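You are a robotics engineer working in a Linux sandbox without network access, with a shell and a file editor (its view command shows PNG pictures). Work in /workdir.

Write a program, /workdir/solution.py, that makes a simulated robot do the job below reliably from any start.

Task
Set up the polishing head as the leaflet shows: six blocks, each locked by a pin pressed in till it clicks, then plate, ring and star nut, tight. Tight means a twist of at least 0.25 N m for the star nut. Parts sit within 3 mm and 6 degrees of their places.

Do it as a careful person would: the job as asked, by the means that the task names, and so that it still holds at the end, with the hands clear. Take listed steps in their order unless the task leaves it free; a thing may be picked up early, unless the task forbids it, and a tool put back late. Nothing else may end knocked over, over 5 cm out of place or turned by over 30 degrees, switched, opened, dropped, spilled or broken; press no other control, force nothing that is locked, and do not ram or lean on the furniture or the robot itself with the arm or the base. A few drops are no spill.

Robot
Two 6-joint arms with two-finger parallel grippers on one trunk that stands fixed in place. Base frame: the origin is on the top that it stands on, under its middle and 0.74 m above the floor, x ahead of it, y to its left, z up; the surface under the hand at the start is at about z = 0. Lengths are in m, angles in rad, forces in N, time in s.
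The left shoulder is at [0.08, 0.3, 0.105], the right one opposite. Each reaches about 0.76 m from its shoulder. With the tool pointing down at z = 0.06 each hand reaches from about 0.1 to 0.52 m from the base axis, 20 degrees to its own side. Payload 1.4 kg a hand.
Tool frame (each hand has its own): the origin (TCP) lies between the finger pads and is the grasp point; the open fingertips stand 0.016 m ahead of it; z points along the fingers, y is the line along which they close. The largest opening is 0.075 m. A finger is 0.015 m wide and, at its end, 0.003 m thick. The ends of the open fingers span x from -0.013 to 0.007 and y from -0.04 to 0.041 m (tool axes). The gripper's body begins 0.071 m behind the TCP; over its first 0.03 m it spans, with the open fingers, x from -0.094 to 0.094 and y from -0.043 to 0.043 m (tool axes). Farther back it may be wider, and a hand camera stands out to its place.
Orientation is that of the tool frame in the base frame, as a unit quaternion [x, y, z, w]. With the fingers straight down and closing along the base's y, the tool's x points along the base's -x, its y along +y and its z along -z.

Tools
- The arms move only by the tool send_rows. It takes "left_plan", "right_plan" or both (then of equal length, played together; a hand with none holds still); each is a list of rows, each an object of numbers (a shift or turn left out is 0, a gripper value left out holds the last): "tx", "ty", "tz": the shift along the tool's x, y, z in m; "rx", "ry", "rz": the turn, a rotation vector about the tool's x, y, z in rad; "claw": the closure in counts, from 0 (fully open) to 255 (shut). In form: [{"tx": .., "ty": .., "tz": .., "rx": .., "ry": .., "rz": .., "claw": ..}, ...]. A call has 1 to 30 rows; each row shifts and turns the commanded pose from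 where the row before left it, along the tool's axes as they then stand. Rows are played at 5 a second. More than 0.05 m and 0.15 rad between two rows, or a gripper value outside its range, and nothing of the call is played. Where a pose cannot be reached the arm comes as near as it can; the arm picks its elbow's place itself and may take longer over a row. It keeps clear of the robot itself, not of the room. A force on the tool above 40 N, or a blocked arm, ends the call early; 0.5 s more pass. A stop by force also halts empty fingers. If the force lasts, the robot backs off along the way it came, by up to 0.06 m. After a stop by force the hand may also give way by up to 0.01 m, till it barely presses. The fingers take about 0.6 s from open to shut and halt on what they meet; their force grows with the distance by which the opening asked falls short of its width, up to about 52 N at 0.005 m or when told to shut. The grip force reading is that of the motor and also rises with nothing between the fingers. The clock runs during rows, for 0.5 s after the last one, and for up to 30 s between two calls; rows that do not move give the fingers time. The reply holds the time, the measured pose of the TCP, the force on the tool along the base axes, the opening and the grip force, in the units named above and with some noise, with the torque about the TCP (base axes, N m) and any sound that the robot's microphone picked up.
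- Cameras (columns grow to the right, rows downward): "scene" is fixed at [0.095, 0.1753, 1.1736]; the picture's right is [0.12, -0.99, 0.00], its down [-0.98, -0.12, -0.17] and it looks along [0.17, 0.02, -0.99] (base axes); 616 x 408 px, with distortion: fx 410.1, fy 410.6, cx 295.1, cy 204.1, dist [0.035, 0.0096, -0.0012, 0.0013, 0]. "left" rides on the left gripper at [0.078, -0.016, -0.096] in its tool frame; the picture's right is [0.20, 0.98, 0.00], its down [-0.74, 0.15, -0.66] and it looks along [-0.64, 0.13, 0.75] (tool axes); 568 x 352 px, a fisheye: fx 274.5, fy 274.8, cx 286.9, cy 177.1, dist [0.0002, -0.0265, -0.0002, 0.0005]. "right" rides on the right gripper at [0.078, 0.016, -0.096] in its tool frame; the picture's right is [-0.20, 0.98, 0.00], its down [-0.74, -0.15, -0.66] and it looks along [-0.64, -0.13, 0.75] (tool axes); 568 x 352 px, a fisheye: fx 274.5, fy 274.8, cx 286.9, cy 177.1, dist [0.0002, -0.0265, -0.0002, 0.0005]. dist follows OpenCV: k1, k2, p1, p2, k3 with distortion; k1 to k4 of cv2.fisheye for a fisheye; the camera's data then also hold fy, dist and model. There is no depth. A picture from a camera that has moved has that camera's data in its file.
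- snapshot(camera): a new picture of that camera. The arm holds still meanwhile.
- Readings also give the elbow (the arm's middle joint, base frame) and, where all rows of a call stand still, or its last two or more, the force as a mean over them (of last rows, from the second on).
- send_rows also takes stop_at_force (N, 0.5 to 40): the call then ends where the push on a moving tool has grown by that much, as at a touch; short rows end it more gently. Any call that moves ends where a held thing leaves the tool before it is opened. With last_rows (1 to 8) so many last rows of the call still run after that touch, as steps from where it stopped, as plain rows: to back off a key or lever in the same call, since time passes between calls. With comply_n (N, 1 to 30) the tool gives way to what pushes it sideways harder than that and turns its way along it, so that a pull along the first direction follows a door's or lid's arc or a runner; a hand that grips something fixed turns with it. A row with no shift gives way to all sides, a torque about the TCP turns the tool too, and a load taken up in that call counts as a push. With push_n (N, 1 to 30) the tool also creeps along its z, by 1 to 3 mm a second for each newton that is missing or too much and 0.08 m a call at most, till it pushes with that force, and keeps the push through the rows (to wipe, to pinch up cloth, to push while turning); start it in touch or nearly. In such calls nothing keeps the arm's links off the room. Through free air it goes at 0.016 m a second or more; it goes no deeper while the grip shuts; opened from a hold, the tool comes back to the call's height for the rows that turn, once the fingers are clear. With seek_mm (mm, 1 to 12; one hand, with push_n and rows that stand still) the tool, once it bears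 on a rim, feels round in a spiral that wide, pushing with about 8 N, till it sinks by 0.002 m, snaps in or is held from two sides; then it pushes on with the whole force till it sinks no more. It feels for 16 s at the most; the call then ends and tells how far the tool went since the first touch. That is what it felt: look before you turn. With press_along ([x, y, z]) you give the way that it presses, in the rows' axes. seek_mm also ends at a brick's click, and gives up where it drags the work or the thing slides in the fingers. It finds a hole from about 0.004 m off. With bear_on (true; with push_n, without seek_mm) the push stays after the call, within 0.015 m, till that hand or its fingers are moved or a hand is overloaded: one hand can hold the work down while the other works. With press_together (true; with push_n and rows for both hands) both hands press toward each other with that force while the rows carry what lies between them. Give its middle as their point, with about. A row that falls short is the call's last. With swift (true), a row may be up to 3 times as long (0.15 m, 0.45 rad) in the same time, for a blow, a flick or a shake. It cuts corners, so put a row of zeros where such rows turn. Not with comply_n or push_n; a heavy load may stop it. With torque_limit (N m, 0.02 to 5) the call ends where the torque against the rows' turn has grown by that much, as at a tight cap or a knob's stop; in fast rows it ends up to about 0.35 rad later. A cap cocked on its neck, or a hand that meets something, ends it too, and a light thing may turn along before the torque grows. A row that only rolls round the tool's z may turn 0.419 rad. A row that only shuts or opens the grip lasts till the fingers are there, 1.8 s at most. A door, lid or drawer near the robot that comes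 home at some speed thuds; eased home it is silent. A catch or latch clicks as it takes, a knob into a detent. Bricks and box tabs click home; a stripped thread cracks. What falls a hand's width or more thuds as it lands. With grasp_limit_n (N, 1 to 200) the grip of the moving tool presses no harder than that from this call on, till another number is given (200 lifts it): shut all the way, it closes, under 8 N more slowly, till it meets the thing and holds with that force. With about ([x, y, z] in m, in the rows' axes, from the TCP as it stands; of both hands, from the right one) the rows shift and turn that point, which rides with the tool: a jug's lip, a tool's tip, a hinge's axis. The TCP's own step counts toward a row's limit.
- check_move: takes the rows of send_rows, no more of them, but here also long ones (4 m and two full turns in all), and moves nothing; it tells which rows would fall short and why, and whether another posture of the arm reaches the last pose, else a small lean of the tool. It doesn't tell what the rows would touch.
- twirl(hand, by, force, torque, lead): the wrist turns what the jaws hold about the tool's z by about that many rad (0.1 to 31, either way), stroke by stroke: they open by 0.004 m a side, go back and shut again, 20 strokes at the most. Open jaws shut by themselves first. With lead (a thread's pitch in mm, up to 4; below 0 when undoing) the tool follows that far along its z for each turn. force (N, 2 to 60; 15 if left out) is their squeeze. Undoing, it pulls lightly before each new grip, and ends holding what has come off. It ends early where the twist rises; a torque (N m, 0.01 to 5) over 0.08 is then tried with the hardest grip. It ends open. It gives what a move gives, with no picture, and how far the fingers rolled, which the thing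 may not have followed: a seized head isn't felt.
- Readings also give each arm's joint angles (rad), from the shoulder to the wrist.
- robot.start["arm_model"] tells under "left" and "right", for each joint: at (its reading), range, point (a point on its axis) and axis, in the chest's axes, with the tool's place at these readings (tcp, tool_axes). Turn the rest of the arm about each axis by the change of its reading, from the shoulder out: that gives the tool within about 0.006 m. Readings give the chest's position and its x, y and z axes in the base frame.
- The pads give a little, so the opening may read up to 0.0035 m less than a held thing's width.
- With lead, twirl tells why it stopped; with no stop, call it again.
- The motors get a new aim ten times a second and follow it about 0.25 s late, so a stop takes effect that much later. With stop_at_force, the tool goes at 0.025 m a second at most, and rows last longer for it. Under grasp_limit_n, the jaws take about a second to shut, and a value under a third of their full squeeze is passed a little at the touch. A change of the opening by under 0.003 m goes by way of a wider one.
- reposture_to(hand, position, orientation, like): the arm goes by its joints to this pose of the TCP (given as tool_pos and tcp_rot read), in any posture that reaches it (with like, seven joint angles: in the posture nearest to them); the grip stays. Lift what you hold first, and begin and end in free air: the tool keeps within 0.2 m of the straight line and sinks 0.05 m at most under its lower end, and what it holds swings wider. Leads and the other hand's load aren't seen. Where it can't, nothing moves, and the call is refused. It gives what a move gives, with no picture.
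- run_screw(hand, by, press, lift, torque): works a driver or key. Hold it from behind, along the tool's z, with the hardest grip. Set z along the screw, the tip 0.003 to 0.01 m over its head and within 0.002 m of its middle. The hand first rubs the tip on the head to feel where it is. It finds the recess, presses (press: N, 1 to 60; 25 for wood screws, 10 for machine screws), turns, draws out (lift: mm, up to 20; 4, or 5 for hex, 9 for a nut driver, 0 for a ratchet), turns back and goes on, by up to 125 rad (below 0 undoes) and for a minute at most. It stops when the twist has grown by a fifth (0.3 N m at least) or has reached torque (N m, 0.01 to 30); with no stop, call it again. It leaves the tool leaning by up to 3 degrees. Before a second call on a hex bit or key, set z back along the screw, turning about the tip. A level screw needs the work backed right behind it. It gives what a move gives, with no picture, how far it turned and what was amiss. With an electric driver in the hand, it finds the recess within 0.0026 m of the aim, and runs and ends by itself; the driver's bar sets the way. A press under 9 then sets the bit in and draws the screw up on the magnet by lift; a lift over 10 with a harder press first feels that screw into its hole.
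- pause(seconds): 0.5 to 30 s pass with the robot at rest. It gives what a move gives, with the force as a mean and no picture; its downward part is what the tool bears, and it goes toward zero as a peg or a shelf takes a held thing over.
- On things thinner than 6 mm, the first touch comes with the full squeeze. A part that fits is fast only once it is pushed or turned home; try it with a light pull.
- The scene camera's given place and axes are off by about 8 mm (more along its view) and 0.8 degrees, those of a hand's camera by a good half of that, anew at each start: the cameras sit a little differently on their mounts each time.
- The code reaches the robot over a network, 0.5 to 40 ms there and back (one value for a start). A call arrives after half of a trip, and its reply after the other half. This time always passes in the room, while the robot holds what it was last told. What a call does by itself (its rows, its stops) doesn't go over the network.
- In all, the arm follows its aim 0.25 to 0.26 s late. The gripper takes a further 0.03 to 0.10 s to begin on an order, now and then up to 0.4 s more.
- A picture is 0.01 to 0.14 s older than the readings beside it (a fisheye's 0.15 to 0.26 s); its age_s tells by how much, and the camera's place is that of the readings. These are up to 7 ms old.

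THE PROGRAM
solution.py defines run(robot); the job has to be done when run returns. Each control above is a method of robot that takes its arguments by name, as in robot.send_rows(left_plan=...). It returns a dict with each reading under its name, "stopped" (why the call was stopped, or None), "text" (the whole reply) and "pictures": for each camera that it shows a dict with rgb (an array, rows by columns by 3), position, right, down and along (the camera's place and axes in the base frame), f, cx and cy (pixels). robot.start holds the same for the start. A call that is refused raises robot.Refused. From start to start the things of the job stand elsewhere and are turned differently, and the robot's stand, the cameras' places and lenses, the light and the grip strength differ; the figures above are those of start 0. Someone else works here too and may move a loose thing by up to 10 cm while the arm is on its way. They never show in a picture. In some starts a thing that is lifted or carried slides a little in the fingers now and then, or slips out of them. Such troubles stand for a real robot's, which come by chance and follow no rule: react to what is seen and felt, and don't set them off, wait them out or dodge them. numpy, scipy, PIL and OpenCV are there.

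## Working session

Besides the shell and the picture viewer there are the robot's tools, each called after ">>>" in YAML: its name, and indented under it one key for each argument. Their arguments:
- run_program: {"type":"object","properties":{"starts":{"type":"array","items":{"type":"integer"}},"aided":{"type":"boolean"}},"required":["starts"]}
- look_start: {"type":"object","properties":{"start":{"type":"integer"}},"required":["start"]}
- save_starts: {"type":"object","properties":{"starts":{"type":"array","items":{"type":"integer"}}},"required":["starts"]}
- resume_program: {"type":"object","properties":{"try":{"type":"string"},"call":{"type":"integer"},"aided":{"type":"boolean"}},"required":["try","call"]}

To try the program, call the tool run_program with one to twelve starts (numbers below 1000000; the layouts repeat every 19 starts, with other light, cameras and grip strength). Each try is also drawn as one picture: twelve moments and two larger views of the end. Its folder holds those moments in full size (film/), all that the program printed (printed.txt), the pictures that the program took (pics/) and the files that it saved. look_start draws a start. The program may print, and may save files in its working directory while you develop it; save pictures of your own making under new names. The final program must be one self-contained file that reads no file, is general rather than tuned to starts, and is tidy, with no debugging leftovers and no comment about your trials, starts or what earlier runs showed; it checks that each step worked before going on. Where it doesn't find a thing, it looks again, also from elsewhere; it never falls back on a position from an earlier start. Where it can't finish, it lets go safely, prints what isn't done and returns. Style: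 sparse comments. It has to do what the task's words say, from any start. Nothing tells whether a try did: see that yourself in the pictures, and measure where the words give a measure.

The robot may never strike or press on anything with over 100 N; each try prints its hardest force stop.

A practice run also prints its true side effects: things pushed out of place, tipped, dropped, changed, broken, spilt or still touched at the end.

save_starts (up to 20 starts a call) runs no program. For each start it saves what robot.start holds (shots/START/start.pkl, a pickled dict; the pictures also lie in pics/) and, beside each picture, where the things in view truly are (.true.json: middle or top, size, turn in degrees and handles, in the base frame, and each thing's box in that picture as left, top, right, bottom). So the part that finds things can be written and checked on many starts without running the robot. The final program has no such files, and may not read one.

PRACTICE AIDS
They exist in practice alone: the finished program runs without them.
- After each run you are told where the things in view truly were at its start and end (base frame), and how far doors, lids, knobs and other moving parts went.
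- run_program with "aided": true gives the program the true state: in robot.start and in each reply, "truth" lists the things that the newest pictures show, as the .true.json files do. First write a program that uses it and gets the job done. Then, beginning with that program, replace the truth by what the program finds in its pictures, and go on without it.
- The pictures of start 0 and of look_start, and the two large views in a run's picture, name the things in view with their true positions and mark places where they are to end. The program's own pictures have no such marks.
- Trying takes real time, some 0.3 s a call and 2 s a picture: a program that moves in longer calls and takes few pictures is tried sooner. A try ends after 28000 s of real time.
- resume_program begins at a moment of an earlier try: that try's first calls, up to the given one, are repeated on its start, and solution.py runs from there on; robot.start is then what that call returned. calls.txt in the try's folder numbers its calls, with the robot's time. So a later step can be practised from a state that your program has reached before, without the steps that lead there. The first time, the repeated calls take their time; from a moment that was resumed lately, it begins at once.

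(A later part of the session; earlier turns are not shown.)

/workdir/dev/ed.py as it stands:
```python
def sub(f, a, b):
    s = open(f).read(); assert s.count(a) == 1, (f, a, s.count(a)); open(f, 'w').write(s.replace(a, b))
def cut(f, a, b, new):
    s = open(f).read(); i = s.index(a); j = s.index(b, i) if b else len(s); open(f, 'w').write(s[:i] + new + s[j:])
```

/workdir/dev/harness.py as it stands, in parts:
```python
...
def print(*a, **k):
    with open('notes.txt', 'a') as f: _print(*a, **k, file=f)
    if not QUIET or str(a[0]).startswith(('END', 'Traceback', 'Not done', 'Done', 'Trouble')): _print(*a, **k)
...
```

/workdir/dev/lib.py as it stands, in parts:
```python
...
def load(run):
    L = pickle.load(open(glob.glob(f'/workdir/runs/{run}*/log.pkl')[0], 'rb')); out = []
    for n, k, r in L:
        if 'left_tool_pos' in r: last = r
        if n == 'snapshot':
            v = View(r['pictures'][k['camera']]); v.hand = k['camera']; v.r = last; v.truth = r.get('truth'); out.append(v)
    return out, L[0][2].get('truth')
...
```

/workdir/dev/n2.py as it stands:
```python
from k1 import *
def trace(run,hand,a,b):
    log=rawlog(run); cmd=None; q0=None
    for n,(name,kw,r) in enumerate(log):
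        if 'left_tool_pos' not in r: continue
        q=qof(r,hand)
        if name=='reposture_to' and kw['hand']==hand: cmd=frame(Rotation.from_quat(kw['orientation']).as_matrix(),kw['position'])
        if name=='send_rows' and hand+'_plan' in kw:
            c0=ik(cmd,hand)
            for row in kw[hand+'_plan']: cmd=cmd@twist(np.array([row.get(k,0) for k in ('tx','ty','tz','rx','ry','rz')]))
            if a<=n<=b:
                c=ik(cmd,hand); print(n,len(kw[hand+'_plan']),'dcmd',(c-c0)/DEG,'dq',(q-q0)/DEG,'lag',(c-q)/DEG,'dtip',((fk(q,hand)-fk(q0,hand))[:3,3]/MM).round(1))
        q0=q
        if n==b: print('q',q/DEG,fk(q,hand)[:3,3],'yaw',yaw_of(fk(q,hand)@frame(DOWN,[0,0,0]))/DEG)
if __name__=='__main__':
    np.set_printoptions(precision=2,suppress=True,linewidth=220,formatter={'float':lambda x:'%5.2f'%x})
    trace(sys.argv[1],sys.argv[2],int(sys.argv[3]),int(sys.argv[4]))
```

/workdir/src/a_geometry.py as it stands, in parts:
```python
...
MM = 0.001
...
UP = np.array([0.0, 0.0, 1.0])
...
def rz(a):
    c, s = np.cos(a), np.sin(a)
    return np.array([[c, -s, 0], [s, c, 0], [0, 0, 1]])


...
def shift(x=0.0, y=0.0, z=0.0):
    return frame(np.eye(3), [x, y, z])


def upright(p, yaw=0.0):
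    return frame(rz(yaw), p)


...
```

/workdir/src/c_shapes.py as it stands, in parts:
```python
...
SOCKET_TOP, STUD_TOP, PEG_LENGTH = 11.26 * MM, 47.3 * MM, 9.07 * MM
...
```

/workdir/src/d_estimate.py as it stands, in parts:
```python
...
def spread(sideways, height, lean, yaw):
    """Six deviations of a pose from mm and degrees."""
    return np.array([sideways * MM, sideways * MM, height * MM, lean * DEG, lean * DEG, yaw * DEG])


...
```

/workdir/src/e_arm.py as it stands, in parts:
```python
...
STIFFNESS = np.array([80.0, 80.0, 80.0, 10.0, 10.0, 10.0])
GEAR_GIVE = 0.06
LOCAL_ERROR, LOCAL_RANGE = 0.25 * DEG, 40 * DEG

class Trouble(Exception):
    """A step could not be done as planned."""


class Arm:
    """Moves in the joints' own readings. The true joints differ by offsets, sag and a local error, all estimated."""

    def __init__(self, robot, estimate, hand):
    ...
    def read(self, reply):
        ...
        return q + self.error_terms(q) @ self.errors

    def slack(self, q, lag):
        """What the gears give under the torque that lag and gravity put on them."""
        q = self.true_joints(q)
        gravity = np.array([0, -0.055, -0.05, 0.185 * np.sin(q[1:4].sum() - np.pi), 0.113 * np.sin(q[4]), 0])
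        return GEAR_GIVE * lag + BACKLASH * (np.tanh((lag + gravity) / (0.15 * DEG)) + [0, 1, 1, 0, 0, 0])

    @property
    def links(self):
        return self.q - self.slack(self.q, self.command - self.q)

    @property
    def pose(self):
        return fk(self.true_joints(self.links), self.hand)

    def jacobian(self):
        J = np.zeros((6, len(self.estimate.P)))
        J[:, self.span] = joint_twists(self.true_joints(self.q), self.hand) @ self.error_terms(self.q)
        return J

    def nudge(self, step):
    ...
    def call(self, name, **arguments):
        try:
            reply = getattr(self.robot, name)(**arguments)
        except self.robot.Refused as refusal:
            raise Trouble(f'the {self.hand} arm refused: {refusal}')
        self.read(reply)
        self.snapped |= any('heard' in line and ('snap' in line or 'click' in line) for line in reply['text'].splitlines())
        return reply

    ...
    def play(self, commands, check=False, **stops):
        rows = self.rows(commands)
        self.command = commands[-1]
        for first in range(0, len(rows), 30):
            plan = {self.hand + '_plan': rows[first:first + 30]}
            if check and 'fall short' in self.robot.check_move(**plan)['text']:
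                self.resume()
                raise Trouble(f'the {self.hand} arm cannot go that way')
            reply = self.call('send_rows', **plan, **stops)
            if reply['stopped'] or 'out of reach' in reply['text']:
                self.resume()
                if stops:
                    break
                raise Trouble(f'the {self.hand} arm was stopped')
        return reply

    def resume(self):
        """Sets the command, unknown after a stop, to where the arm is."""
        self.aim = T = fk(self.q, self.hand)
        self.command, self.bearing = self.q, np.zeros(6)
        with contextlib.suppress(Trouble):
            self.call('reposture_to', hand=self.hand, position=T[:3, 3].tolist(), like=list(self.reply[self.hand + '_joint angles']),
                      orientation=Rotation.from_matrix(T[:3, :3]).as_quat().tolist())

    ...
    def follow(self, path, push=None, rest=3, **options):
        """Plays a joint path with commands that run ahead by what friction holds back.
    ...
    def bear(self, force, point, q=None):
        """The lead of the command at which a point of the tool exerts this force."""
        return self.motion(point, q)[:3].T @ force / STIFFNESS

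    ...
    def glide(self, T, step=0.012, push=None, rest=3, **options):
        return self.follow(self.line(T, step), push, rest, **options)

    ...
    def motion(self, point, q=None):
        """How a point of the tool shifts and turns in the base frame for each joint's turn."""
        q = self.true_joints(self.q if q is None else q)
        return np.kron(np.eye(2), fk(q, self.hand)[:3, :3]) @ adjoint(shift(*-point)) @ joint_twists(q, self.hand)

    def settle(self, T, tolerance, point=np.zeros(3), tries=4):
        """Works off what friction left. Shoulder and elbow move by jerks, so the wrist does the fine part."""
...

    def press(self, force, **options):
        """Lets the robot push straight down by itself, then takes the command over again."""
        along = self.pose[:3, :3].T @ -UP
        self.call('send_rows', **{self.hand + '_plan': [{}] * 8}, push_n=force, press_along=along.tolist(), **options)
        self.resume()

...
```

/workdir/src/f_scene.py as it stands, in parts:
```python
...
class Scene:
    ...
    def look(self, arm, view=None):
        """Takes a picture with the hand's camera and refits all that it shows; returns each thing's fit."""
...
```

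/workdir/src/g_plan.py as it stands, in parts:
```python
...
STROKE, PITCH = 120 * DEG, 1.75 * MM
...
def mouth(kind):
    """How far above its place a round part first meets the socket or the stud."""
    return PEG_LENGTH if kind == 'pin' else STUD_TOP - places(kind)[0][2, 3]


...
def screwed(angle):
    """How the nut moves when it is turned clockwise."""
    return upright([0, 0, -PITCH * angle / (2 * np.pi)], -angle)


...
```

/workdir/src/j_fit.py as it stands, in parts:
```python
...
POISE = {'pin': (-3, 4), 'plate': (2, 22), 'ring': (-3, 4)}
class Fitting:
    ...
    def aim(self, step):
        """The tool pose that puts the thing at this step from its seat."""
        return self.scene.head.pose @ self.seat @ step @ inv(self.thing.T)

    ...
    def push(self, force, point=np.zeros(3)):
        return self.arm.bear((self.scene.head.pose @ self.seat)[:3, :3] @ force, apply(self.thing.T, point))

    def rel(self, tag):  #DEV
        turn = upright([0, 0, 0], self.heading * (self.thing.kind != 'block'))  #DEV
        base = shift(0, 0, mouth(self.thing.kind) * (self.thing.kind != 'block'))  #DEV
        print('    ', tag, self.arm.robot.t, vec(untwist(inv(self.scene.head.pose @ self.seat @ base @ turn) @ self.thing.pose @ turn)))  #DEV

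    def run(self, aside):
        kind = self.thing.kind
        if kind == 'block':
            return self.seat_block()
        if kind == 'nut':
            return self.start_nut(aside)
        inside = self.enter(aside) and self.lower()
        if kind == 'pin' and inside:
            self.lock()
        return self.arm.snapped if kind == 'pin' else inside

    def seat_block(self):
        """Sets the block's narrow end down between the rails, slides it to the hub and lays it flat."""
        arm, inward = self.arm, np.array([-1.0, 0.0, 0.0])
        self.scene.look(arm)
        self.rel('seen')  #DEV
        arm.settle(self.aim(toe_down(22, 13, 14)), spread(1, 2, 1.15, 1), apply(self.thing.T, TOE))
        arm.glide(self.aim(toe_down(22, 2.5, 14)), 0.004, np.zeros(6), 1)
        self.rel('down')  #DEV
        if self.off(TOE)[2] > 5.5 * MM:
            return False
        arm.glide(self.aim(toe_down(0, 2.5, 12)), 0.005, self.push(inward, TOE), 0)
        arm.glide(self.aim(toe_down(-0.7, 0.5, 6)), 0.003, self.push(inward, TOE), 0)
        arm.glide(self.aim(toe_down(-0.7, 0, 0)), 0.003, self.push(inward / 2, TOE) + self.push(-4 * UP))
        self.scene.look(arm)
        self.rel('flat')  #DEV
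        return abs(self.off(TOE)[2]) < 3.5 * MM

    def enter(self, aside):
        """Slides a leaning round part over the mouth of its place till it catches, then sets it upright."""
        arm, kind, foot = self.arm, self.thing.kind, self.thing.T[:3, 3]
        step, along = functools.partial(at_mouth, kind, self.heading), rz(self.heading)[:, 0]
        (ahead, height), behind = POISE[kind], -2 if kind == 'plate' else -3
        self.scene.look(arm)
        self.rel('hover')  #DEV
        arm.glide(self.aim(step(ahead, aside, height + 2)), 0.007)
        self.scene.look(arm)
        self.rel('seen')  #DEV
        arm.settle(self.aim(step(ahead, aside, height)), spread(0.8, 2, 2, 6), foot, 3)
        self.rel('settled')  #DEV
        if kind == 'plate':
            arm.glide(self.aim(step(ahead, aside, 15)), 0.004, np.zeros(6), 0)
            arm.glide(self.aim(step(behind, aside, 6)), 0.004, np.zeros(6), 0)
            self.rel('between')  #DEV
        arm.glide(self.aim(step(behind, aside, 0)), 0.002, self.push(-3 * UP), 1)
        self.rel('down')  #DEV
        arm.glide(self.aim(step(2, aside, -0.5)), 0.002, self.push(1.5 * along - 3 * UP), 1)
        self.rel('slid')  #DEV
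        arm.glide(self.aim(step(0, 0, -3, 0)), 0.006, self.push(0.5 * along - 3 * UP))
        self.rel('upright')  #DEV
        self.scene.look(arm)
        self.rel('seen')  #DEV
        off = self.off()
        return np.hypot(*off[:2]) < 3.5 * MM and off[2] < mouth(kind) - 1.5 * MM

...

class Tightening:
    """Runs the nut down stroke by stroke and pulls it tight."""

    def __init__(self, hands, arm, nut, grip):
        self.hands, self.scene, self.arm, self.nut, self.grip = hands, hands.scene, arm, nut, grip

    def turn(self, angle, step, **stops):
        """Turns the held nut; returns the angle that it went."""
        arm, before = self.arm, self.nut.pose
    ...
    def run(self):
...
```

```bash
cd /workdir/dev && python3 n1.py 031 pin all | cut -c1-190 | head -64
```

```text
146 attempts 62 ok
0 305 -- l 5 t15 seen -4.4 1.2 6.3| sett -3.7 0.3 4.6| down -3.9 3.6 -0.8| slid -0.2 3.4 -0.6| upri -0.8 2.9 -0.3| seen -0.2 3.3 -0.8| 
0 321 -- l 5 t15 seen -4.2 0.4 6.6| sett -2.9 0.3 4.9| down -1.9 3.3 0.4| slid -2.2 3.3 0.4| upri -1.3 2.3 0.0| seen 0.0 3.2 -0.9| 
0 338 -- l 5 t15 seen -3.1 1.3 6.3| sett -3.1 1.3 6.3| down -3.8 4.7 0.6| slid -1.1 4.3 -0.7| upri -2.9 3.5 0.1| seen -1.1 3.9 -0.9| 
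0 352 OK l 5 t15 seen -3.2 -0.8 6.9| sett -4.1 -0.1 4.4| down -3.2 2.2 -0.2| slid -2.5 1.5 -0.8| upri -0.6 -1.4 -3.3| seen -2.0 -0.1 -3.1| lowe -2.0 -0.1 -4.6| 
0 416 -- l 2 t40 seen -1.9 -1.2 6.5| sett -2.7 0.0 6.1| the left arm was stop
0 453 OK l 2 t12 seen -3.5 -1.6 5.6| sett -2.9 -0.4 4.4| down 0.4 -0.2 -2.0| slid 1.0 -0.1 -2.3| upri 1.4 -0.1 -3.4| seen 0.7 -0.2 -3.5| lowe 0.7 -0.3 -5.5| 
0 497 OK l 0 t8 seen -3.0 -2.1 7.1| sett -3.5 0.6 4.2| down -2.9 -0.2 -1.6| slid 2.1 0.7 -3.1| upri 1.0 0.3 -4.9| seen 1.9 0.0 -4.3| lowe 1.8 0.0 -6.0| pres 2.2 0.1 -10.7| 
0 599 OK r 4 t12 seen -1.5 0.3 7.2| sett -2.4 -0.6 2.8| down -3.0 -1.8 0.1| slid 0.4 -0.2 -1.7| upri -0.5 0.6 -2.5| seen 0.9 -0.1 -3.1| lowe 0.9 -0.2 -4.5| pres -0.5 -0.5 -9.7| 
0 713 OK l 3 t0 seen -3.7 0.2 6.5| sett -2.8 -0.1 4.3| down -1.2 -1.5 -0.7| slid 2.1 0.6 -1.6| upri 2.3 0.4 -2.7| seen 1.6 0.0 -3.0| lowe 1.5 -0.0 -5.0| no pin is found that 
2 362 OK r 4 t0 seen -3.1 -0.6 5.7| sett -3.1 -0.6 5.7| down -2.9 -2.0 0.1| slid 1.1 0.1 -0.6| upri 1.0 0.0 -3.0| seen 1.2 -0.2 -2.7| lowe 1.1 -0.2 -4.4| pres 1.2 0.1 -9.2| 
2 462 OK r 5 t8 seen -3.2 1.7 7.2| sett -2.7 0.7 5.7| down -3.4 -0.4 0.1| slid 1.6 -0.5 -1.3| upri 1.4 -0.3 -2.7| seen 1.4 -0.4 -2.7| lowe 1.5 -0.5 -5.1| pres 0.6 -0.3 -10.6| 
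2 565 OK r 3 t30 seen -2.4 -0.2 4.7| sett -2.4 -0.2 4.7| down -0.0 0.6 -1.6| slid -0.1 0.5 -1.5| upri 0.4 -0.7 -2.3| seen 0.6 0.2 -2.2| lowe 0.6 0.2 -4.5| pres -0.1 0.9 -9.3| 
2 669 OK l 1 t30 seen -3.5 0.7 7.3| sett -1.7 -0.1 3.7| down -0.6 -0.0 -1.2| slid -0.3 -0.3 -1.8| upri -0.3 -0.4 -2.3| seen -0.1 -0.2 -2.5| lowe -0.2 -0.2 -4.4| pres -0.9 0.7 -9.8| 
2 770 OK r 2 t8 seen -3.9 -1.4 7.5| sett -2.5 0.5 4.2| down -2.0 0.3 0.8| slid 1.5 0.3 -1.3| upri 0.4 -0.2 -2.1| seen 0.6 -0.6 -2.4| lowe 0.4 -0.3 -7.6| no pin is found that 
3 299 -- r 2 t40 seen -6.6 1.0 4.2| sett -3.6 0.6 3.5| down -0.8 -0.6 1.0| slid -0.4 -1.0 1.5| upri 2.3 -1.5 0.1| seen 3.9 -0.7 -0.7| 
3 315 OK r 2 t40 seen -3.9 0.5 3.1| sett -2.5 1.4 2.5| down -1.9 0.1 -2.0| slid -2.6 -0.5 -0.5| upri -2.2 -1.3 -2.1| seen -1.8 -0.1 -3.0| lowe -1.3 -0.6 -4.2| pres -2.5 1.8 -10.1| 
3 358 -- l 5 t15 seen -3.6 0.3 5.2| sett -3.6 0.3 5.2| down -3.2 -2.7 -0.7| slid 10.1 -1.5 -2.4| upri 11.3 -4.6 -9.7| seen 12.5 -4.7 -10.0| 
3 372 -- l 5 t15 seen -3.0 0.5 6.6| sett -3.1 -0.4 1.7| down -2.5 -2.6 -0.9| slid 3.7 -0.3 -1.5| upri 2.4 0.2 -1.1| seen 2.7 0.1 -1.3| 
3 387 -- l 5 t15 seen -3.3 1.7 5.6| sett -3.3 1.7 5.6| down -3.3 -2.3 -1.8| slid 2.3 -1.3 -1.7| upri 1.4 -1.0 -1.9| seen 2.3 -0.8 -1.4| 
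3 401 -- l 5 t15 seen -2.6 -1.3 6.1| sett -2.6 -1.3 6.1| down -2.7 -4.8 -1.0| slid -0.1 -3.7 -1.1| upri -0.2 -3.2 -1.2| seen 0.4 -3.7 -1.3| the pin does not go i
3 442 -- l 5 t22 seen -3.4 1.6 9.4| sett -2.4 1.1 5.4| down -5.1 1.5 -0.0| slid 1.6 0.6 -1.9| upri 2.0 1.0 -2.4| seen 1.4 0.4 -3.6| lowe 1.4 0.4 -3.7| 
3 461 -- l 5 t22 seen -3.2 1.5 9.1| sett -6.5 -0.0 2.4| down -4.5 0.2 0.4| slid 1.9 0.3 -1.8| upri 1.3 0.5 -2.9| seen 1.4 0.4 -3.5| lowe 1.5 0.4 -3.8| 
3 480 -- l 5 t22 seen -3.2 1.4 8.9| sett -2.4 1.4 3.2| down -2.8 1.6 -0.3| slid 1.6 0.0 -2.4| upri 1.4 0.0 -3.5| seen 1.5 0.4 -3.6| lowe 1.6 0.4 -3.8| 
3 499 -- l 5 t22 seen -3.5 -0.8 8.4| sett -3.0 -1.5 5.4| down -5.0 -2.1 -0.5| slid 1.7 -1.3 -1.1| upri 2.0 1.0 -2.9| seen 1.7 0.4 -3.5| lowe 1.6 0.4 -3.8| the pin does not go i
3 539 -- l 5 t8 seen -4.3 0.2 5.7| sett -2.7 -1.0 5.4| down -2.9 1.7 -1.3| slid 1.0 0.8 -0.6| upri 0.9 -1.5 -3.4| seen 0.4 -1.7 -3.5| lowe 0.3 -1.7 -4.0| 
3 558 -- l 5 t8 seen -3.7 0.4 5.2| sett -3.7 0.4 5.2| down -3.3 2.1 -0.0| slid -1.2 2.9 -1.1| upri 0.3 2.0 -1.0| seen -0.1 1.3 -0.8| 
3 572 -- l 5 t8 seen -2.8 2.9 4.6| sett -3.3 1.8 4.7| down -2.8 3.7 -0.0| slid 0.6 3.9 -0.7| upri 6.3 0.1 -1.1| seen 6.6 -0.3 -0.4| 
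3 587 OK l 5 t8 seen -4.0 -1.6 4.9| sett -3.3 -1.4 4.3| down -2.4 0.2 -1.0| slid 1.2 -0.8 -1.3| upri -0.1 -0.9 -4.1| seen 0.2 -1.8 -2.8| lowe 0.1 -1.8 -4.3| pres -0.2 -1.2 -10.7| 
3 626 OK l 0 t8 seen -3.3 -2.1 8.4| sett -3.3 -0.3 5.8| down -2.3 1.5 -1.8| slid 2.0 1.2 -3.6| upri 0.9 0.6 -4.3| seen 2.3 0.8 -4.6| lowe 2.2 0.7 -4.9| pres 2.4 1.5 -10.9| 
3 665 -- l 4 t8 seen -2.7 1.5 7.5| sett -2.0 0.4 3.6| down -1.3 1.7 -0.4| slid 2.0 -0.1 -2.5| upri 1.2 0.3 -2.5| seen 1.3 0.1 -3.2| lowe 1.3 0.1 -4.0| 
3 684 -- l 4 t8 seen -3.3 0.3 7.4| sett -2.7 0.8 3.8| down -0.8 0.3 -0.3| slid 1.4 0.6 -1.8| upri 1.3 0.5 -2.1| seen 1.3 0.0 -3.1| lowe 1.3 0.0 -4.1| 
3 701 -- l 4 t8 seen -1.5 2.0 7.0| sett -1.7 0.5 4.8| down -1.0 0.6 -0.1| slid 2.3 0.7 -1.6| upri 1.1 0.2 -2.8| seen 1.3 0.0 -3.2| lowe 1.4 0.0 -4.0| 
3 720 -- l 4 t8 seen -2.9 -0.5 7.6| sett -2.1 -2.1 4.8| down -1.7 -0.2 -0.0| slid 1.3 0.5 -1.8| upri 0.5 0.5 -2.8| seen 1.3 -0.0 -3.1| lowe 1.3 -0.0 -4.0| the pin does not go i
3 763 OK l 1 t8 seen -4.1 0.1 5.2| sett -2.8 0.6 4.1| down -1.9 3.3 -1.4| slid 2.6 1.1 -2.6| upri 1.5 0.7 -4.4| seen 1.7 0.3 -4.3| lowe 1.6 0.3 -6.2| pres 1.7 0.3 -11.0| 
3 804 OK l 3 t8 seen -3.5 0.2 5.5| sett -3.5 0.2 5.5| down -1.6 -2.8 -0.6| slid 2.2 1.0 -1.8| upri 0.9 0.5 -3.1| seen 1.3 0.2 -3.4| lowe 1.1 -0.1 -5.2| pres 0.8 0.4 -10.1| 
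3 840 OK l 4 t8 seen -3.1 1.1 8.5| sett -4.2 -1.5 3.3| down -2.7 0.6 0.1| slid 1.5 0.7 -1.4| upri 1.2 0.3 -2.7| seen 1.3 0.0 -3.2| lowe 1.3 0.0 -4.1| pres 1.7 0.2 -10.1| 
4 265 -- l 5 t22 seen -2.7 0.2 5.9| sett -2.7 0.2 5.9| down -2.7 3.0 0.3| slid 0.7 -1.5 -1.3| upri 0.7 -1.3 -2.1| seen 0.3 -0.8 -3.2| lowe 0.3 -0.9 -3.3| 
4 281 -- l 5 t22 seen -3.8 1.3 4.6| sett -2.9 0.8 4.2| down -2.8 2.7 0.7| slid 0.7 1.3 0.0| upri 1.4 -1.4 -3.1| seen 0.4 -1.0 -3.4| lowe 0.4 -1.0 -3.3| 
4 299 -- l 5 t22 seen -3.2 1.3 6.3| sett -3.2 1.3 6.3| down -4.1 4.7 -0.6| slid -2.2 4.1 -0.2| upri -1.2 4.2 -1.3| seen -1.8 4.0 -0.6| 
4 313 -- l 5 t22 seen -3.4 -0.5 3.9| sett -3.4 -0.8 3.5| down -2.3 1.0 0.5| slid 1.4 -1.4 -2.4| upri 0.4 -1.2 -2.7| seen 0.3 -1.1 -3.0| lowe 0.3 -1.2 -3.5| the pin does not go i
4 383 -- l 0 t15 seen -2.1 1.7 5.1| sett -3.0 0.7 4.7| down -1.3 3.6 -0.7| slid -0.9 2.4 -0.2| upri 0.9 2.4 -0.5| seen 1.5 2.1 -0.6| 
4 399 -- l 0 t15 seen -2.7 0.9 4.3| sett -2.7 0.9 4.3| down -0.4 3.4 0.1| slid 0.0 2.7 -0.2| upri 0.3 3.1 -0.8| seen 0.3 2.9 -0.6| 
4 413 -- l 0 t15 seen -3.7 3.7 4.1| sett -2.1 1.2 4.1| down -0.2 4.0 -0.0| slid -0.1 3.1 0.3| upri 2.1 3.9 -1.1| seen 1.9 3.6 -0.8| 
4 428 -- l 0 t15 seen -2.9 -0.5 4.4| sett -2.7 -0.6 4.4| down -0.5 1.4 -0.5| slid -0.9 0.8 -0.0| upri 0.9 1.1 -0.3| seen 1.2 0.9 -1.0| the pin does not go i
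4 464 -- l 0 t22 seen -4.2 1.5 4.0| sett -3.0 -0.2 5.1| down -0.5 2.8 -0.5| slid -0.7 2.0 -0.0| upri 1.3 2.4 -0.5| seen 1.8 2.0 -0.9| 
4 480 -- l 0 t22 seen -3.7 1.1 5.8| sett -3.2 0.6 2.2| down -1.2 1.8 0.2| slid -0.4 1.8 -0.4| upri 1.6 2.1 -0.9| seen 1.7 1.5 -1.2| 
4 496 -- l 0 t22 seen -3.5 2.0 5.2| sett -3.5 2.0 5.2| down -1.6 4.6 -0.2| slid -1.2 4.3 -0.3| upri 2.1 4.8 -1.2| seen 2.2 3.9 -1.2| 
4 510 -- l 0 t22 seen -3.2 -1.0 5.1| sett -3.2 -1.0 5.1| down -1.0 2.8 -0.7| slid -0.0 2.0 -0.8| upri 1.0 1.8 -0.9| seen 0.6 2.0 -1.0| the pin does not go i
4 546 -- l 0 t15 seen -4.5 -0.2 2.7| sett -2.0 1.1 1.6| down -1.8 1.8 0.1| slid -0.2 0.8 -0.2| upri 1.3 2.0 -0.4| seen 2.1 2.8 -0.7| 
4 563 -- l 0 t15 seen -4.3 1.2 4.3| sett -2.8 0.4 3.2| down -1.1 3.6 -0.7| slid -0.5 3.3 -1.4| upri 1.4 3.0 -1.2| seen 1.5 3.7 -1.4| 
4 578 -- l 0 t15 seen -4.8 3.3 3.8| sett -3.0 2.2 4.0| down -2.3 5.1 -0.3| slid -1.2 4.1 -0.0| upri 0.8 4.4 -1.1| seen 0.8 4.5 -1.3| 
4 593 -- l 0 t15 seen -2.1 -1.8 4.3| sett -2.1 -1.8 4.3| down -0.3 0.8 -0.7| slid 0.7 0.5 -1.3| upri 3.1 0.8 -1.6| seen 3.2 2.1 -1.3| the pin does not go i
4 634 OK l 0 t40 seen -3.2 -0.2 2.8| sett -3.2 -0.2 2.8| down -2.7 1.4 1.1| slid -1.0 0.3 1.0| upri -1.7 -0.4 -2.9| seen -1.5 -0.3 -3.4| lowe -1.6 -0.2 -5.7| pres -2.9 -0.3 -10.5| 
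4 670 OK l 2 t30 seen -3.2 -0.0 7.6| sett -2.8 0.2 4.9| down -2.4 -2.0 0.2| slid -2.1 -1.2 -0.1| upri -0.6 1.2 -2.6| seen -0.3 0.8 -2.7| lowe -0.4 0.5 -4.7| 
4 708 -- r 4 t30 seen -1.7 -1.2 3.4| sett -2.9 0.1 3.6| down -0.4 -0.5 -0.7| slid 0.7 0.7 -1.5| upri -0.3 -1.0 -2.3| seen 0.5 0.1 -2.3| lowe 0.6 0.0 -3.9| 
4 727 -- r 4 t30 seen -2.7 0.1 5.1| sett -2.7 0.1 5.1| down -1.1 -1.5 1.8| slid 1.0 1.1 -0.4| upri -0.3 -1.0 -2.7| seen 0.5 0.0 -1.9| lowe 0.7 -0.1 -3.8| 
4 743 OK r 4 t30 seen -2.7 1.2 5.4| sett -2.7 1.2 5.4| down 0.3 0.1 -0.8| slid 0.5 0.6 -1.5| upri -0.4 -1.1 -2.5| seen 0.5 -0.0 -2.1| lowe 0.6 -0.0 -4.1| 
4 781 OK l 3 t0 seen -3.3 0.3 6.3| sett -2.8 0.1 4.9| down -2.6 -2.0 -0.3| slid 2.0 -0.3 -1.7| upri 1.7 0.1 -2.9| seen 1.4 0.0 -3.0| lowe 1.3 -0.0 -5.5| pres 2.1 -0.1 -10.3| 
4 820 OK l 1 t0 seen -2.9 0.2 5.3| sett -2.9 0.2 5.3| down -2.6 1.2 0.2| slid 2.0 0.5 -1.7| upri 1.6 1.1 -3.0| seen 1.6 0.4 -3.1| lowe 1.5 0.3 -5.0| no pin is found that 
4 908 -- l 5 t22 seen -3.1 -0.7 3.8| sett -3.1 -0.7 3.8| down -2.2 0.5 -0.7| slid 1.3 -1.2 -1.2| upri 0.1 -0.8 -2.4| seen 0.4 -0.6 -3.0| lowe 0.3 -0.6 -3.3| 
4 924 -- l 5 t22 seen -4.4 -0.3 5.3| sett -4.3 -0.1 3.0| down -3.9 0.7 0.0| slid 1.1 -0.9 -0.6| upri 0.8 -0.9 -2.4| seen 0.3 -0.5 -3.0| lowe 0.2 -0.5 -3.9| 
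4 943 -- l 5 t22 seen -6.0 1.3 3.4| sett -2.8 0.4 4.9| down -2.9 3.5 0.7| slid -1.7 2.6 0.7| upri -0.5 2.4 0.4| seen -0.2 2.7 0.0| 
4 960 -- l 5 t22 seen -3.4 -0.2 4.1| sett -4.2 -0.2 2.8| down -3.7 -0.2 0.8| slid 0.4 -0.4 -2.4| upri 0.4 -0.7 -2.6| seen 0.2 -0.4 -2.7| lowe 0.2 -0.4 -3.0| the pin does not go i
```

```bash
cd /workdir/dev && python3 n2.py 031_start4 left 383 398; python3 n2.py 031_start0 left 305 320;  python3 n2.py 031_start3 left 401 412
```

```text
384 10 dcmd [ 4.61 -11.39 22.61 -18.51 -12.76 -0.69] dq [ 3.72 -11.86 22.86 -18.62 -11.40 -0.69] lag [ 0.31 -1.73  1.18 -1.28 -0.94 -0.62] dtip [-9.20 -1.90 -7.80]
386 4 dcmd [-0.58  0.05 -0.11 -0.28  1.83  0.75] dq [-0.23  0.00  0.11 -0.40  0.69  0.06] lag [-0.05 -1.68  0.95 -1.16  0.20  0.07] dtip [ 1.20 -0.00 -0.70]
387 4 dcmd [-0.38 -0.01  0.02 -0.14 -1.35  0.63] dq [-0.11  0.00  0.00  0.00 -0.52  0.23] lag [-0.32 -1.69  0.98 -1.30 -0.63  0.47] dtip [-0.40 -2.50  0.40]
388 4 dcmd [ 1.12  1.97  1.83 -0.14 -0.07 -1.55] dq [ 0.40  0.11  1.20 -0.52 -0.40 -0.40] lag [ 0.40  0.16  1.60 -0.93 -0.31 -0.67] dtip [-3.00  2.60 -6.40]
389 4 dcmd [ 0.96 -1.48  1.32  0.84  1.42 -0.95] dq [ 0.40 -0.52  0.80 -0.80 -0.40 -0.52] lag [ 0.96 -0.80  2.12  0.72  1.52 -1.11] dtip [ 0.20  2.30  0.50]
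390 11 dcmd [-6.05 12.88 -19.93 16.24 12.09  3.51] dq [-4.98  9.68 -17.30 15.58 11.92  2.41] lag [-0.11  2.40 -0.51  1.37  1.69 -0.01] dtip [ 2.20 -6.20 -0.20]
393 12 dcmd [ 1.08 -0.47 -18.00  9.22 -1.00 -1.56] dq [ 0.52  2.01 -19.42 12.72  0.80 -0.92] lag [ 0.46 -0.08  0.91 -2.13 -0.11 -0.65] dtip [12.30  4.70 69.80]
396 8 dcmd [ 0.13  0.81  3.29 -0.93 -1.55  0.16] dq [ 0.17  2.12  2.69 -1.72 -1.09  0.00] lag [ 0.42 -1.39  1.51 -1.34 -0.58 -0.49] dtip [-0.00 -1.80 -27.90]
398 6 dcmd [ 0.01 -1.48  7.84 -5.77  1.35  0.24] dq [ 0.00 -1.03  8.31 -5.96  0.40  0.11] lag [ 0.43 -1.84  1.05 -1.14  0.37 -0.36] dtip [-2.10  1.50 -28.20]
q [-10.71 44.29 51.28 75.11  7.80 39.99] [ 0.51  0.21  0.09] yaw 29.91495098407598
306 10 dcmd [ 5.47 -1.93  6.31 -3.73 -14.50 -1.77] dq [ 5.33 -1.49  5.39 -2.98 -14.09 -1.60] lag [ 0.42 -1.59  1.08 -1.31 -0.71 -0.42] dtip [-5.90  5.50 -9.90]
308 4 dcmd [ 0.04  2.94 -0.28 -0.01  0.75 -0.13] dq [ 0.00  0.17  0.17 -0.52  0.11  0.00] lag [ 0.46  1.18  0.63 -0.80 -0.07 -0.56] dtip [ 1.40 -0.30 -2.00]
309 4 dcmd [-0.14 -0.13 -0.02  1.14  0.87 -0.01] dq [ 0.00 -0.06  0.23  0.00  0.11 -0.11] lag [ 0.32  1.11  0.38  0.34  0.68 -0.45] dtip [-0.70  0.70 -0.70]
310 4 dcmd [ 0.17 -1.70  2.53 -2.36 -0.79  1.25] dq [ 0.11 -0.11  1.32 -0.63 -0.23  0.40] lag [ 0.37 -0.47  1.58 -1.39  0.11  0.40] dtip [-2.50  1.00 -4.90]
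311 5 dcmd [ 1.15 -0.19 -0.06 -0.09  1.82 -2.40] dq [ 0.57 -0.29  0.46 -0.40 -0.06 -0.97] lag [ 0.95 -0.37  1.06 -1.08  1.99 -1.03] dtip [ 2.20  4.50 -0.00]
312 11 dcmd [-7.43  2.49 -2.16  1.38 14.35  4.15] dq [-6.42 -0.34 -0.57  0.34 14.38  2.58] lag [-0.07  2.46 -0.53 -0.04  1.96  0.54] dtip [-4.10 -9.20  1.90]
315 12 dcmd [ 0.64  4.32 -26.54 17.70 -1.37  0.24] dq [ 0.34  5.84 -26.53 18.68  0.80  0.11] lag [ 0.23  0.94 -0.54 -1.03 -0.22  0.67] dtip [12.60 -1.30 72.70]
318 8 dcmd [ 0.13 -4.39 13.19 -8.23 -1.52 -0.08] dq [ 0.06 -2.23 12.43 -8.59 -1.32  0.11] lag [ 0.31 -1.22  0.22 -0.66 -0.42  0.47] dtip [-3.20 -2.20 -37.00]
320 6 dcmd [-0.00 -0.85  6.00 -5.14  1.47 -1.37] dq [ 0.00 -0.69  5.67 -5.10  0.29 -0.52] lag [ 0.30 -1.39  0.55 -0.69  0.77 -0.38] dtip [ 1.90  0.40 -19.60]
q [-28.82 38.90 58.38 68.01  2.07  0.80] [ 0.46  0.09  0.10] yaw -27.75001027218942
402 10 dcmd [-5.84 -2.17  6.37 -3.75 15.66  3.50] dq [-5.90 -2.29  6.30 -3.78 14.50  2.29] lag [-0.25 -1.49  0.64 -0.90  0.69  0.41] dtip [-11.00 -0.70 -7.80]
404 5 dcmd [ 0.78  2.96  1.77 -0.79 -1.70 -1.23] dq [ 0.40  0.17  1.49 -0.80 -0.52 -0.06] lag [ 0.12  1.30  0.92 -0.88 -0.49 -0.76] dtip [-1.70  3.30 -8.50]
405 4 dcmd [-1.91  0.86 -1.72 -0.12 -0.94  2.40] dq [-0.80  0.69 -1.03  0.63  0.34  0.69] lag [-0.98  1.47  0.23 -1.63 -1.78  0.95] dtip [-1.70 -5.90 -0.20]
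406 11 dcmd [ 7.59 -2.76  1.35 -0.39 -14.56 -4.52] dq [ 6.59 -1.20  0.63 -0.74 -14.50 -2.92] lag [ 0.01 -0.08  0.95 -1.27 -1.84 -0.64] dtip [ 6.50  9.80  2.20]
409 25 dcmd [53.01 -33.91 25.89  7.00  2.93 -0.52] dq [52.71 -32.49 25.50  7.10  0.57 -1.49] lag [ 0.32 -1.51  1.34 -1.38  0.51  0.32] dtip [-109.00 342.00 70.00]
412 12 dcmd [-0.01  3.01 17.97 -19.42 -0.28  1.31] dq [ 0.23  0.80 18.39 -19.37  0.00  1.09] lag [ 0.08  0.70  0.92 -1.43  0.23  0.55] dtip [-1.50 -0.30 -83.80]
q [23.32  0.00 117.40 43.72 -0.10 -0.11] [ 0.34  0.42  0.07] yaw 23.18767431076799
```

```bash
cd /workdir && grep -h "Trouble" runs/031_start*/notes.txt | sort | uniq -c | sort -rn; grep -H -B1 -E "cannot go that way|was stopped|refused" runs/031_start*/notes.txt | cut -c1-330 | grep -v "^--" | head -40
```

```text
     20 Trouble: no pin is found that can be put in place.
     15 Trouble: the pin does not go in.
      6 Trouble: the left arm was stopped.
      5 Trouble: the left arm cannot go that way.
      3 Trouble: the pin cannot be fitted as it is held.
      2 Trouble: the block has been moved.
      1 Trouble: the pin was not gripped as planned.
      1 Trouble: the pin has been moved.
      1 Trouble: the nut was not gripped as planned.
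      1 Trouble: the nut has been moved.
      1 Trouble: no clear way for the right arm.
runs/031_start0/notes.txt-  [420] send_rows: left hand out of reach, approached as far as the arm can: row 2 (row 2: the arm would meet the robot's body; short by 0.004 m and 0.017 rad)
runs/031_start0/notes.txt:Trouble: the left arm was stopped.
runs/031_start5/notes.txt-  [405] send_rows: left hand out of reach, approached as far as the arm can: row 3 (row 3: the arm would meet the robot's body; short by 0.006 m and 0.017 rad)
runs/031_start5/notes.txt:Trouble: the left arm was stopped.
runs/031_start6/notes.txt-  [282] look left 0.4s pi12:1.00/2 ho14:1.00/1 pi13:0.88/1 pi9:0.59/2! pi10:0.93/0 ri11:1.00/0 pl2:0.86/1
runs/031_start6/notes.txt:Trouble: the left arm cannot go that way.
runs/031_start6/notes.txt-  [290] look left 0.4s pi8:0.97/1 pi12:0.92/1 ho14:1.00/2 pi9:0.76/2 pi13:1.00/0 pi10:0.88/0 ri11:0.82/0 pl2:0.98/1
runs/031_start6/notes.txt:Trouble: the left arm cannot go that way.
runs/031_start6/notes.txt-  [303] send_rows: left hand out of reach, approached as far as the arm can: row 1 (row 1: the arm would meet the other arm; short by 0.016 m and 0.035 rad)
runs/031_start6/notes.txt:Trouble: the left arm was stopped.
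runs/031_start6/notes.txt-  [307] look left 0.4s pi9:1.00/2 pi8:0.90/1 pi12:1.00/0 ho14:0.99/1 pi13:0.95/0 ri11:0.61/0 pi10:0.88/0 pl2:0.95/1
runs/031_start6/notes.txt:Trouble: the left arm cannot go that way.
runs/031_start6/notes.txt-REFUSED reposture_to it found no way there; nothing moved
runs/031_start6/notes.txt:Trouble: the left arm was stopped.
runs/031_start6/notes.txt-MOVE pin 323 579.7 [ 0.18 -0.29  0.  ] left 2 tilt 40 0.0178
runs/031_start6/notes.txt:Trouble: the left arm cannot go that way.
runs/031_start6/notes.txt-  [448] send_rows: left hand out of reach, approached as far as the arm can: row 1 (row 1: the arm would meet the robot's body; short by 0.004 m and 0.017 rad)
runs/031_start6/notes.txt:Trouble: the left arm was stopped.
runs/031_start6/notes.txt-  [667] look left 0.2s ho14:1.00/2 pi9:0.82/1 ri11:0.97/0 pl2:1.00/1
runs/031_start6/notes.txt:Trouble: the left arm cannot go that way.
runs/031_start8/notes.txt-  [347] send_rows: left hand out of reach, approached as far as the arm can: row 2 (row 2: the arm would meet the robot's body; short by 0.007 m and 0.035 rad)
runs/031_start8/notes.txt:Trouble: the left arm was stopped.
```

>>> save_starts:
  starts: [21,40]

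```text
shots/21: start.pkl, pics/000_scene.true.json, pics/000_right.true.json, pics/000_left.true.json
shots/40: start.pkl, pics/000_scene.true.json, pics/000_right.true.json, pics/000_left.true.json
```

```bash
cd /workdir && for s in 2 21 40; do python3 - <<EOF
import json,glob
seen={}
for f in glob.glob('shots/$s/pics/*.true.json'):
    d=json.load(open(f)); d=d if isinstance(d,list) else d.get('things',d)
    for t in d:
        if 'pin' in t['name'] : seen[tuple(t['centre'])]={k:v for k,v in t.items() if k not in('box','name','handles')}
print($s); [print('  ',v) for v in seen.values()]
EOF
done 2>&1 | cut -c1-220
```

```text
2
   {'centre': [0.26, -0.255, 0.021], 'size': [0.027, 0.027, 0.034], 'yaw': -77.0, 'tilt': 0, 'foot_top_z': [0.005, 0.038]}
   {'centre': [0.312, -0.243, 0.021], 'size': [0.027, 0.027, 0.034], 'yaw': -77.0, 'tilt': 0, 'foot_top_z': [0.005, 0.038]}
   {'centre': [0.325, -0.295, 0.021], 'size': [0.027, 0.027, 0.034], 'yaw': -77.0, 'tilt': 0, 'foot_top_z': [0.005, 0.038]}
   {'centre': [0.338, -0.348, 0.021], 'size': [0.027, 0.027, 0.034], 'yaw': -77.0, 'tilt': 0, 'foot_top_z': [0.005, 0.038]}
   {'centre': [0.299, -0.302, 0.007], 'size': [0.15, 0.092, 0.014], 'yaw': -77.0, 'tilt': 0, 'foot_top_z': [0.0, 0.014]}
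21
   {'centre': [0.26, -0.255, 0.021], 'size': [0.027, 0.027, 0.034], 'yaw': -77.0, 'tilt': 0, 'foot_top_z': [0.005, 0.038]}
   {'centre': [0.136, -0.209, 0.012], 'size': [0.027, 0.027, 0.034], 'yaw': 105.0, 'tilt': 102, 'foot_top_z': [-0.007, 0.031]}
   {'centre': [0.312, -0.243, 0.021], 'size': [0.027, 0.027, 0.034], 'yaw': -77.0, 'tilt': 0, 'foot_top_z': [0.005, 0.038]}
   {'centre': [0.325, -0.295, 0.021], 'size': [0.027, 0.027, 0.034], 'yaw': -77.0, 'tilt': 0, 'foot_top_z': [0.005, 0.038]}
   {'centre': [0.338, -0.348, 0.021], 'size': [0.027, 0.027, 0.034], 'yaw': -77.0, 'tilt': 0, 'foot_top_z': [0.005, 0.038]}
   {'centre': [0.299, -0.302, 0.007], 'size': [0.15, 0.092, 0.014], 'yaw': -77.0, 'tilt': 0, 'foot_top_z': [0.0, 0.014]}
40
   {'centre': [0.26, -0.255, 0.021], 'size': [0.027, 0.027, 0.034], 'yaw': -77.0, 'tilt': 0, 'foot_top_z': [0.005, 0.038]}
   {'centre': [0.136, -0.209, 0.012], 'size': [0.027, 0.027, 0.034], 'yaw': 105.0, 'tilt': 102, 'foot_top_z': [-0.007, 0.031]}
   {'centre': [0.312, -0.243, 0.021], 'size': [0.027, 0.027, 0.034], 'yaw': -77.0, 'tilt': 0, 'foot_top_z': [0.005, 0.038]}
   {'centre': [0.325, -0.295, 0.021], 'size': [0.027, 0.027, 0.034], 'yaw': -77.0, 'tilt': 0, 'foot_top_z': [0.005, 0.038]}
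   {'centre': [0.338, -0.348, 0.021], 'size': [0.027, 0.027, 0.034], 'yaw': -77.0, 'tilt': 0, 'foot_top_z': [0.005, 0.038]}
   {'centre': [0.299, -0.302, 0.007], 'size': [0.15, 0.092, 0.014], 'yaw': -77.0, 'tilt': 0, 'foot_top_z': [0.0, 0.014]}
```

```bash
cd /workdir && cp -r src src_031 && python3 - <<'EOF'
exec(open('dev/ed.py').read())
A='src/e_arm.py'
sub(A,'''    """A step could not be done as planned."""
''','''    """A step could not be done as planned."""


class Blocked(Trouble):
    """The robot did not play a move to its end."""
''')
sub(A,"raise Trouble(f'the {self.hand} arm refused: {refusal}')","raise Blocked(f'the {self.hand} arm refused: {refusal}')")
sub(A,"raise Trouble(f'the {self.hand} arm cannot go that way')","raise Blocked(f'the {self.hand} arm cannot go that way')")
sub(A,"""                if stops:
                    break
                raise Trouble(f'the {self.hand} arm was stopped')""","""                if self.dropped:
                    raise Trouble(f'the {self.held.kind} has slipped from the fingers')
                if stops:
                    break
                raise Blocked(f'the {self.hand} arm was stopped')""")
sub(A,"with contextlib.suppress(Trouble):","with contextlib.suppress(Blocked):")
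sub(A,'''    def jacobian(self):
        J = np.zeros((6, len(self.estimate.P)))''','''    @property
    def dropped(self):
        return self.held is not None and self.width < self.grasped / 2

    def jacobian(self):
        J = np.zeros((6, len(self.estimate.P)))''')
sub(A,'''    def press(self, force, **options):
        """Lets the robot push straight down by itself, then takes the command over again."""
        along = self.pose[:3, :3].T @ -UP
        self.call('send_rows', **{self.hand + '_plan': [{}] * 8}, push_n=force, press_along=along.tolist(), **options)
''','''    def arc(self, point):
        """The way that a point of the tool goes for each metre that the shoulder alone lowers it."""
        way = self.motion(point)[:3, 1]
        return way / -way[2]

    def sink(self, point, depth, force):
        """Lowers a point and bears down on it by the shoulder alone, so that no other joint's friction leads it astray."""
        turn = SHOULDER * -depth / self.motion(point)[2, 1]
        self.follow(list(np.linspace(self.links, self.links + turn, 4)[1:]), SHOULDER * self.bear(-force * UP, point), 2)

    def press(self, force):
        """Lets the robot push straight down by itself, then takes the command over again."""
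        along = self.pose[:3, :3].T @ -UP
        self.call('send_rows', **{self.hand + '_plan': [{}] * 8}, push_n=force, press_along=along.tolist())
''')
sub(A,"GEAR_GIVE = 0.06\n","SHOULDER = np.eye(6)[1]\nGEAR_GIVE = 0.06\n")

F='src/j_fit.py'
cut(F,"    def run(self, aside):","    def seat_block(self):",'''    def run(self, aside):
        kind = self.thing.kind
        if kind == 'block':
            return self.seat_block()
        if kind == 'nut':
            return self.start_nut(aside)
        if not self.enter(aside):
            return False
        left = self.lower()
        if kind != 'pin':
            return left < 5 * MM
        return left < PEG_LENGTH - 2.5 * MM and self.lock()

''')
cut(F,"    def enter(self, aside):","class Tightening:",'''    def poise(self, step, height, tolerance):
        """Brings the thing to where the shoulder alone can lower it by that height to this step."""
        foot = self.thing.T[:3, 3]
        self.arm.settle(shift(*-height * self.arm.arc(foot)) @ self.aim(step), tolerance, foot)

    def touch(self, height, force):
        """Lowers the thing till it bears on something at about that height over its seat."""
        for extra in (0, 2):
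            self.arm.sink(self.thing.T[:3, 3], max(self.off()[2] - height, MM), force + extra)
            self.rel('down')  #DEV
            if self.off()[2] < height + 1.5 * MM:
                break

    def enter(self, aside):
        """Slides a leaning round part over the mouth of its place till it catches, then sets it upright."""
        arm, kind = self.arm, self.thing.kind
        step, along = functools.partial(at_mouth, kind, self.heading), rz(self.heading)[:, 0]
        ahead, height = POISE[kind]
        self.scene.look(arm)
        self.rel('hover')  #DEV
        arm.glide(self.aim(step(ahead, aside, height + 2)), 0.007)
        self.scene.look(arm)
        self.rel('seen')  #DEV
        if kind == 'plate':
            arm.settle(self.aim(step(ahead, aside, height)), spread(0.8, 2, 2, 6), self.thing.T[:3, 3], 3)
            self.rel('settled')  #DEV
            arm.glide(self.aim(step(ahead, aside, 15)), 0.004, np.zeros(6), 0)
            arm.glide(self.aim(step(-2, aside, 6)), 0.004, np.zeros(6), 0)
            arm.glide(self.aim(step(-2, aside, 0)), 0.002, self.push(-3 * UP), 1)
            self.rel('down')  #DEV
        else:
            self.poise(step(ahead, aside, 0), height * MM, spread(0.8, 2.5, 2, 6))
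            self.rel('settled')  #DEV
            self.touch(mouth(kind), 3)
        for force in (1.5, 3):
            arm.glide(self.aim(step(2, aside, -0.5)), 0.002, self.push(force * along - 3 * UP), 1)
            self.rel('slid')  #DEV
            if self.off() @ along > 0 or self.off()[2] < mouth(kind) - 1.5 * MM:
                break
        arm.glide(self.aim(step(0, 0, -3, 0)), 0.006, self.push(0.5 * along - 3 * UP))
        self.rel('upright')  #DEV
        self.scene.look(arm)
        self.rel('seen')  #DEV
        off = self.off()
        return np.hypot(*off[:2]) < 3.5 * MM and off[2] < mouth(kind) - 1.5 * MM

    def lower(self):
        """Lets the part down as far as it goes; returns how far it then is from its seat."""
        self.arm.glide(self.aim(np.eye(4)), 0.005, self.push(-3 * UP))
        self.scene.look(self.arm)
        self.rel('lowered')  #DEV
        return self.off()[2]

    def lock(self):
        """Presses the pin in till it clicks."""
        for force in (10, 18, 28):
            if not self.arm.snapped:
                self.arm.press(force)
                self.rel(f'pressed {force}')  #DEV
        return self.arm.snapped

    def start_nut(self, aside):
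        """Centres the nut on the stud, turns it by one stroke and tries with a light pull whether the thread has taken."""
        arm, top = self.arm, shift(aside * MM / 2, 0, mouth('nut'))
        self.scene.look(arm)
        arm.glide(self.aim(shift(0, 0, 6 * MM) @ top), 0.005)
        self.scene.look(arm)
        self.poise(top, 4 * MM, spread(0.5, 2, 1, 6))
        self.rel('settled')  #DEV
        self.touch(mouth('nut'), 3)
        arm.glide(self.aim(shift(0, 0, -MM) @ top @ screwed(STROKE)), 0.018, self.push(-4 * UP))
        self.rel('turned')  #DEV
        low = self.off()[2]
        arm.glide(shift(0, 0, 3 * MM) @ arm.pose, 0.002, self.push(2 * UP))
        self.rel('pulled')  #DEV
        return self.off()[2] < low + 2 * MM and np.hypot(*self.off()[:2]) < 3.5 * MM


''')
EOF
cd dev; for k in nut ring plate; do python3 n1.py 031 $k all | cut -c1-190; done
```

```text
7 attempts 7 ok
3 988 OK l 0 t0 sett 0.1 -0.4 5.0| down 1.6 1.0 -1.5| turn -0.3 -0.9 -1.7| pull -1.0 -0.1 -2.2| 
5 761 OK l 0 t8 sett 0.5 0.2 4.0| down -1.8 1.2 -0.0| turn -0.5 -1.3 -2.1| pull -0.4 -1.3 -2.2| 
7 654 OK r 0 t30 sett 0.4 0.1 4.8| down -1.8 3.1 0.5| turn -1.0 -1.2 0.9| pull -0.9 -1.1 0.2| 
8 683 OK r 0 t30 sett 0.2 0.5 2.8| down -1.4 3.0 -0.8| turn 0.2 0.5 -1.8| pull 0.0 0.4 -1.7| 
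9 685 OK r 0 t22 sett -0.2 0.4 5.4| down -1.6 2.0 0.5| turn 1.6 0.9 -1.5| pull 0.4 0.5 -1.7| 
10 840 OK r 0 t8 sett -0.2 -0.5 3.4| down 0.9 0.2 -0.5| turn 0.2 -0.7 -2.3| pull -0.4 -1.5 -2.3| 
11 895 OK r 0 t22 sett -0.5 0.0 4.9| down -1.3 2.6 -0.4| turn -1.1 -1.6 -2.4| pull -1.7 -1.3 -1.5| 
7 attempts 7 ok
3 923 OK r 0 t30 seen -4.5 -1.0 0.7| sett -3.1 -0.1 2.9| down -5.7 -0.4 -0.8| slid 0.7 -0.5 -10.0| upri -0.1 -0.1 -16.6| seen -0.7 0.1 -15.9| lowe -0.7 0.1 -20.4| 
5 682 OK r 0 t30 seen -5.7 1.1 0.1| sett -4.3 -0.4 1.8| down -4.5 -0.4 0.6| slid -0.2 0.8 -8.1| upri -1.3 1.3 -16.0| seen -1.3 -0.1 -16.5| lowe -1.3 0.0 -20.6| 
7 613 OK r 0 t22 seen -4.6 -0.3 2.6| sett -4.7 -0.1 2.6| down -6.5 0.2 0.0| slid 0.7 0.0 -9.3| upri -0.3 -0.7 -14.7| seen -0.9 -0.3 -15.2| lowe -0.8 -0.1 -20.3| 
8 644 OK r 0 t22 seen -4.7 -0.6 0.7| sett -4.2 0.0 3.5| down -6.6 -0.1 -0.4| slid 0.2 -0.3 -8.8| upri -1.7 0.4 -14.3| seen -0.9 -0.2 -13.1| lowe -0.7 0.1 -20.4| 
9 647 OK r 0 t22 seen -2.9 -1.7 3.0| sett -3.5 -0.4 2.1| down -5.4 -0.4 -0.0| slid -0.3 -0.8 -10.7| upri -2.2 0.7 -14.3| seen -1.2 0.1 -13.2| lowe -1.2 -0.1 -17.5| 
10 799 OK r 0 t15 seen -4.2 0.4 2.8| sett -4.1 -0.1 2.7| down -6.4 0.7 0.1| slid -0.3 -0.3 -8.2| upri -1.2 0.4 -11.5| seen -1.1 -0.0 -10.7| lowe -1.2 -0.0 -20.0| 
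11 852 OK r 0 t22 seen -5.2 -0.9 2.7| sett -3.4 0.6 2.8| down -5.3 -0.3 -0.1| slid 0.2 -1.0 -11.2| upri -0.7 -0.2 -12.7| seen -0.8 -0.1 -12.4| lowe -0.8 -0.0 -17.6| 
7 attempts 7 ok
3 883 OK l 0 t22 seen 1.9 -0.9 23.1| sett 1.9 -0.9 23.1| down -3.3 -0.6 1.0| slid -0.7 1.0 -7.0| upri -1.2 -0.6 -8.5| seen -1.1 0.1 -8.6| lowe -1.1 0.2 -36.2| 
5 641 OK l 0 t30 seen 3.2 0.6 23.9| sett 2.4 0.2 22.3| down 1.3 0.0 -6.6| slid 0.6 1.1 -8.0| upri 1.0 0.2 -10.7| seen 1.6 -0.0 -11.7| lowe 1.5 -0.2 -36.3| 
7 579 OK r 0 t22 seen 2.5 -0.5 23.8| sett 2.5 -0.5 23.8| down -2.6 -1.2 1.7| slid 0.7 0.9 -9.6| upri 0.1 -0.7 -14.1| seen -0.9 0.1 -15.5| lowe -1.0 0.1 -36.0| 
8 602 OK r 0 t22 seen 1.3 0.1 19.9| sett 1.3 0.2 19.6| down -3.0 0.6 0.7| slid -0.3 0.0 -11.4| upri -1.9 0.4 -13.3| seen -1.1 0.4 -12.6| lowe -1.0 0.5 -36.1| 
9 608 OK r 0 t22 seen 1.6 -0.4 20.4| sett 1.6 -0.4 20.4| down -4.9 -1.0 0.0| slid -0.8 -0.0 -11.3| upri -2.7 0.7 -13.4| seen -1.4 0.2 -12.2| lowe -1.5 0.3 -35.8| 
10 761 OK r 0 t15 seen 1.4 0.1 20.3| sett 1.4 0.1 20.3| down -1.9 1.0 2.3| slid 0.7 0.0 -8.4| upri -0.5 0.5 -11.5| seen -0.2 -0.0 -11.0| lowe 0.0 -0.2 -35.5| 
11 814 OK r 0 t22 seen 1.9 -0.2 20.5| sett 1.9 -0.2 20.5| down -3.4 0.1 1.0| slid 0.0 -0.6 -12.7| upri -1.7 -0.4 -15.2| seen -1.5 0.2 -14.2| lowe -1.3 -0.0 -32.6| 
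```

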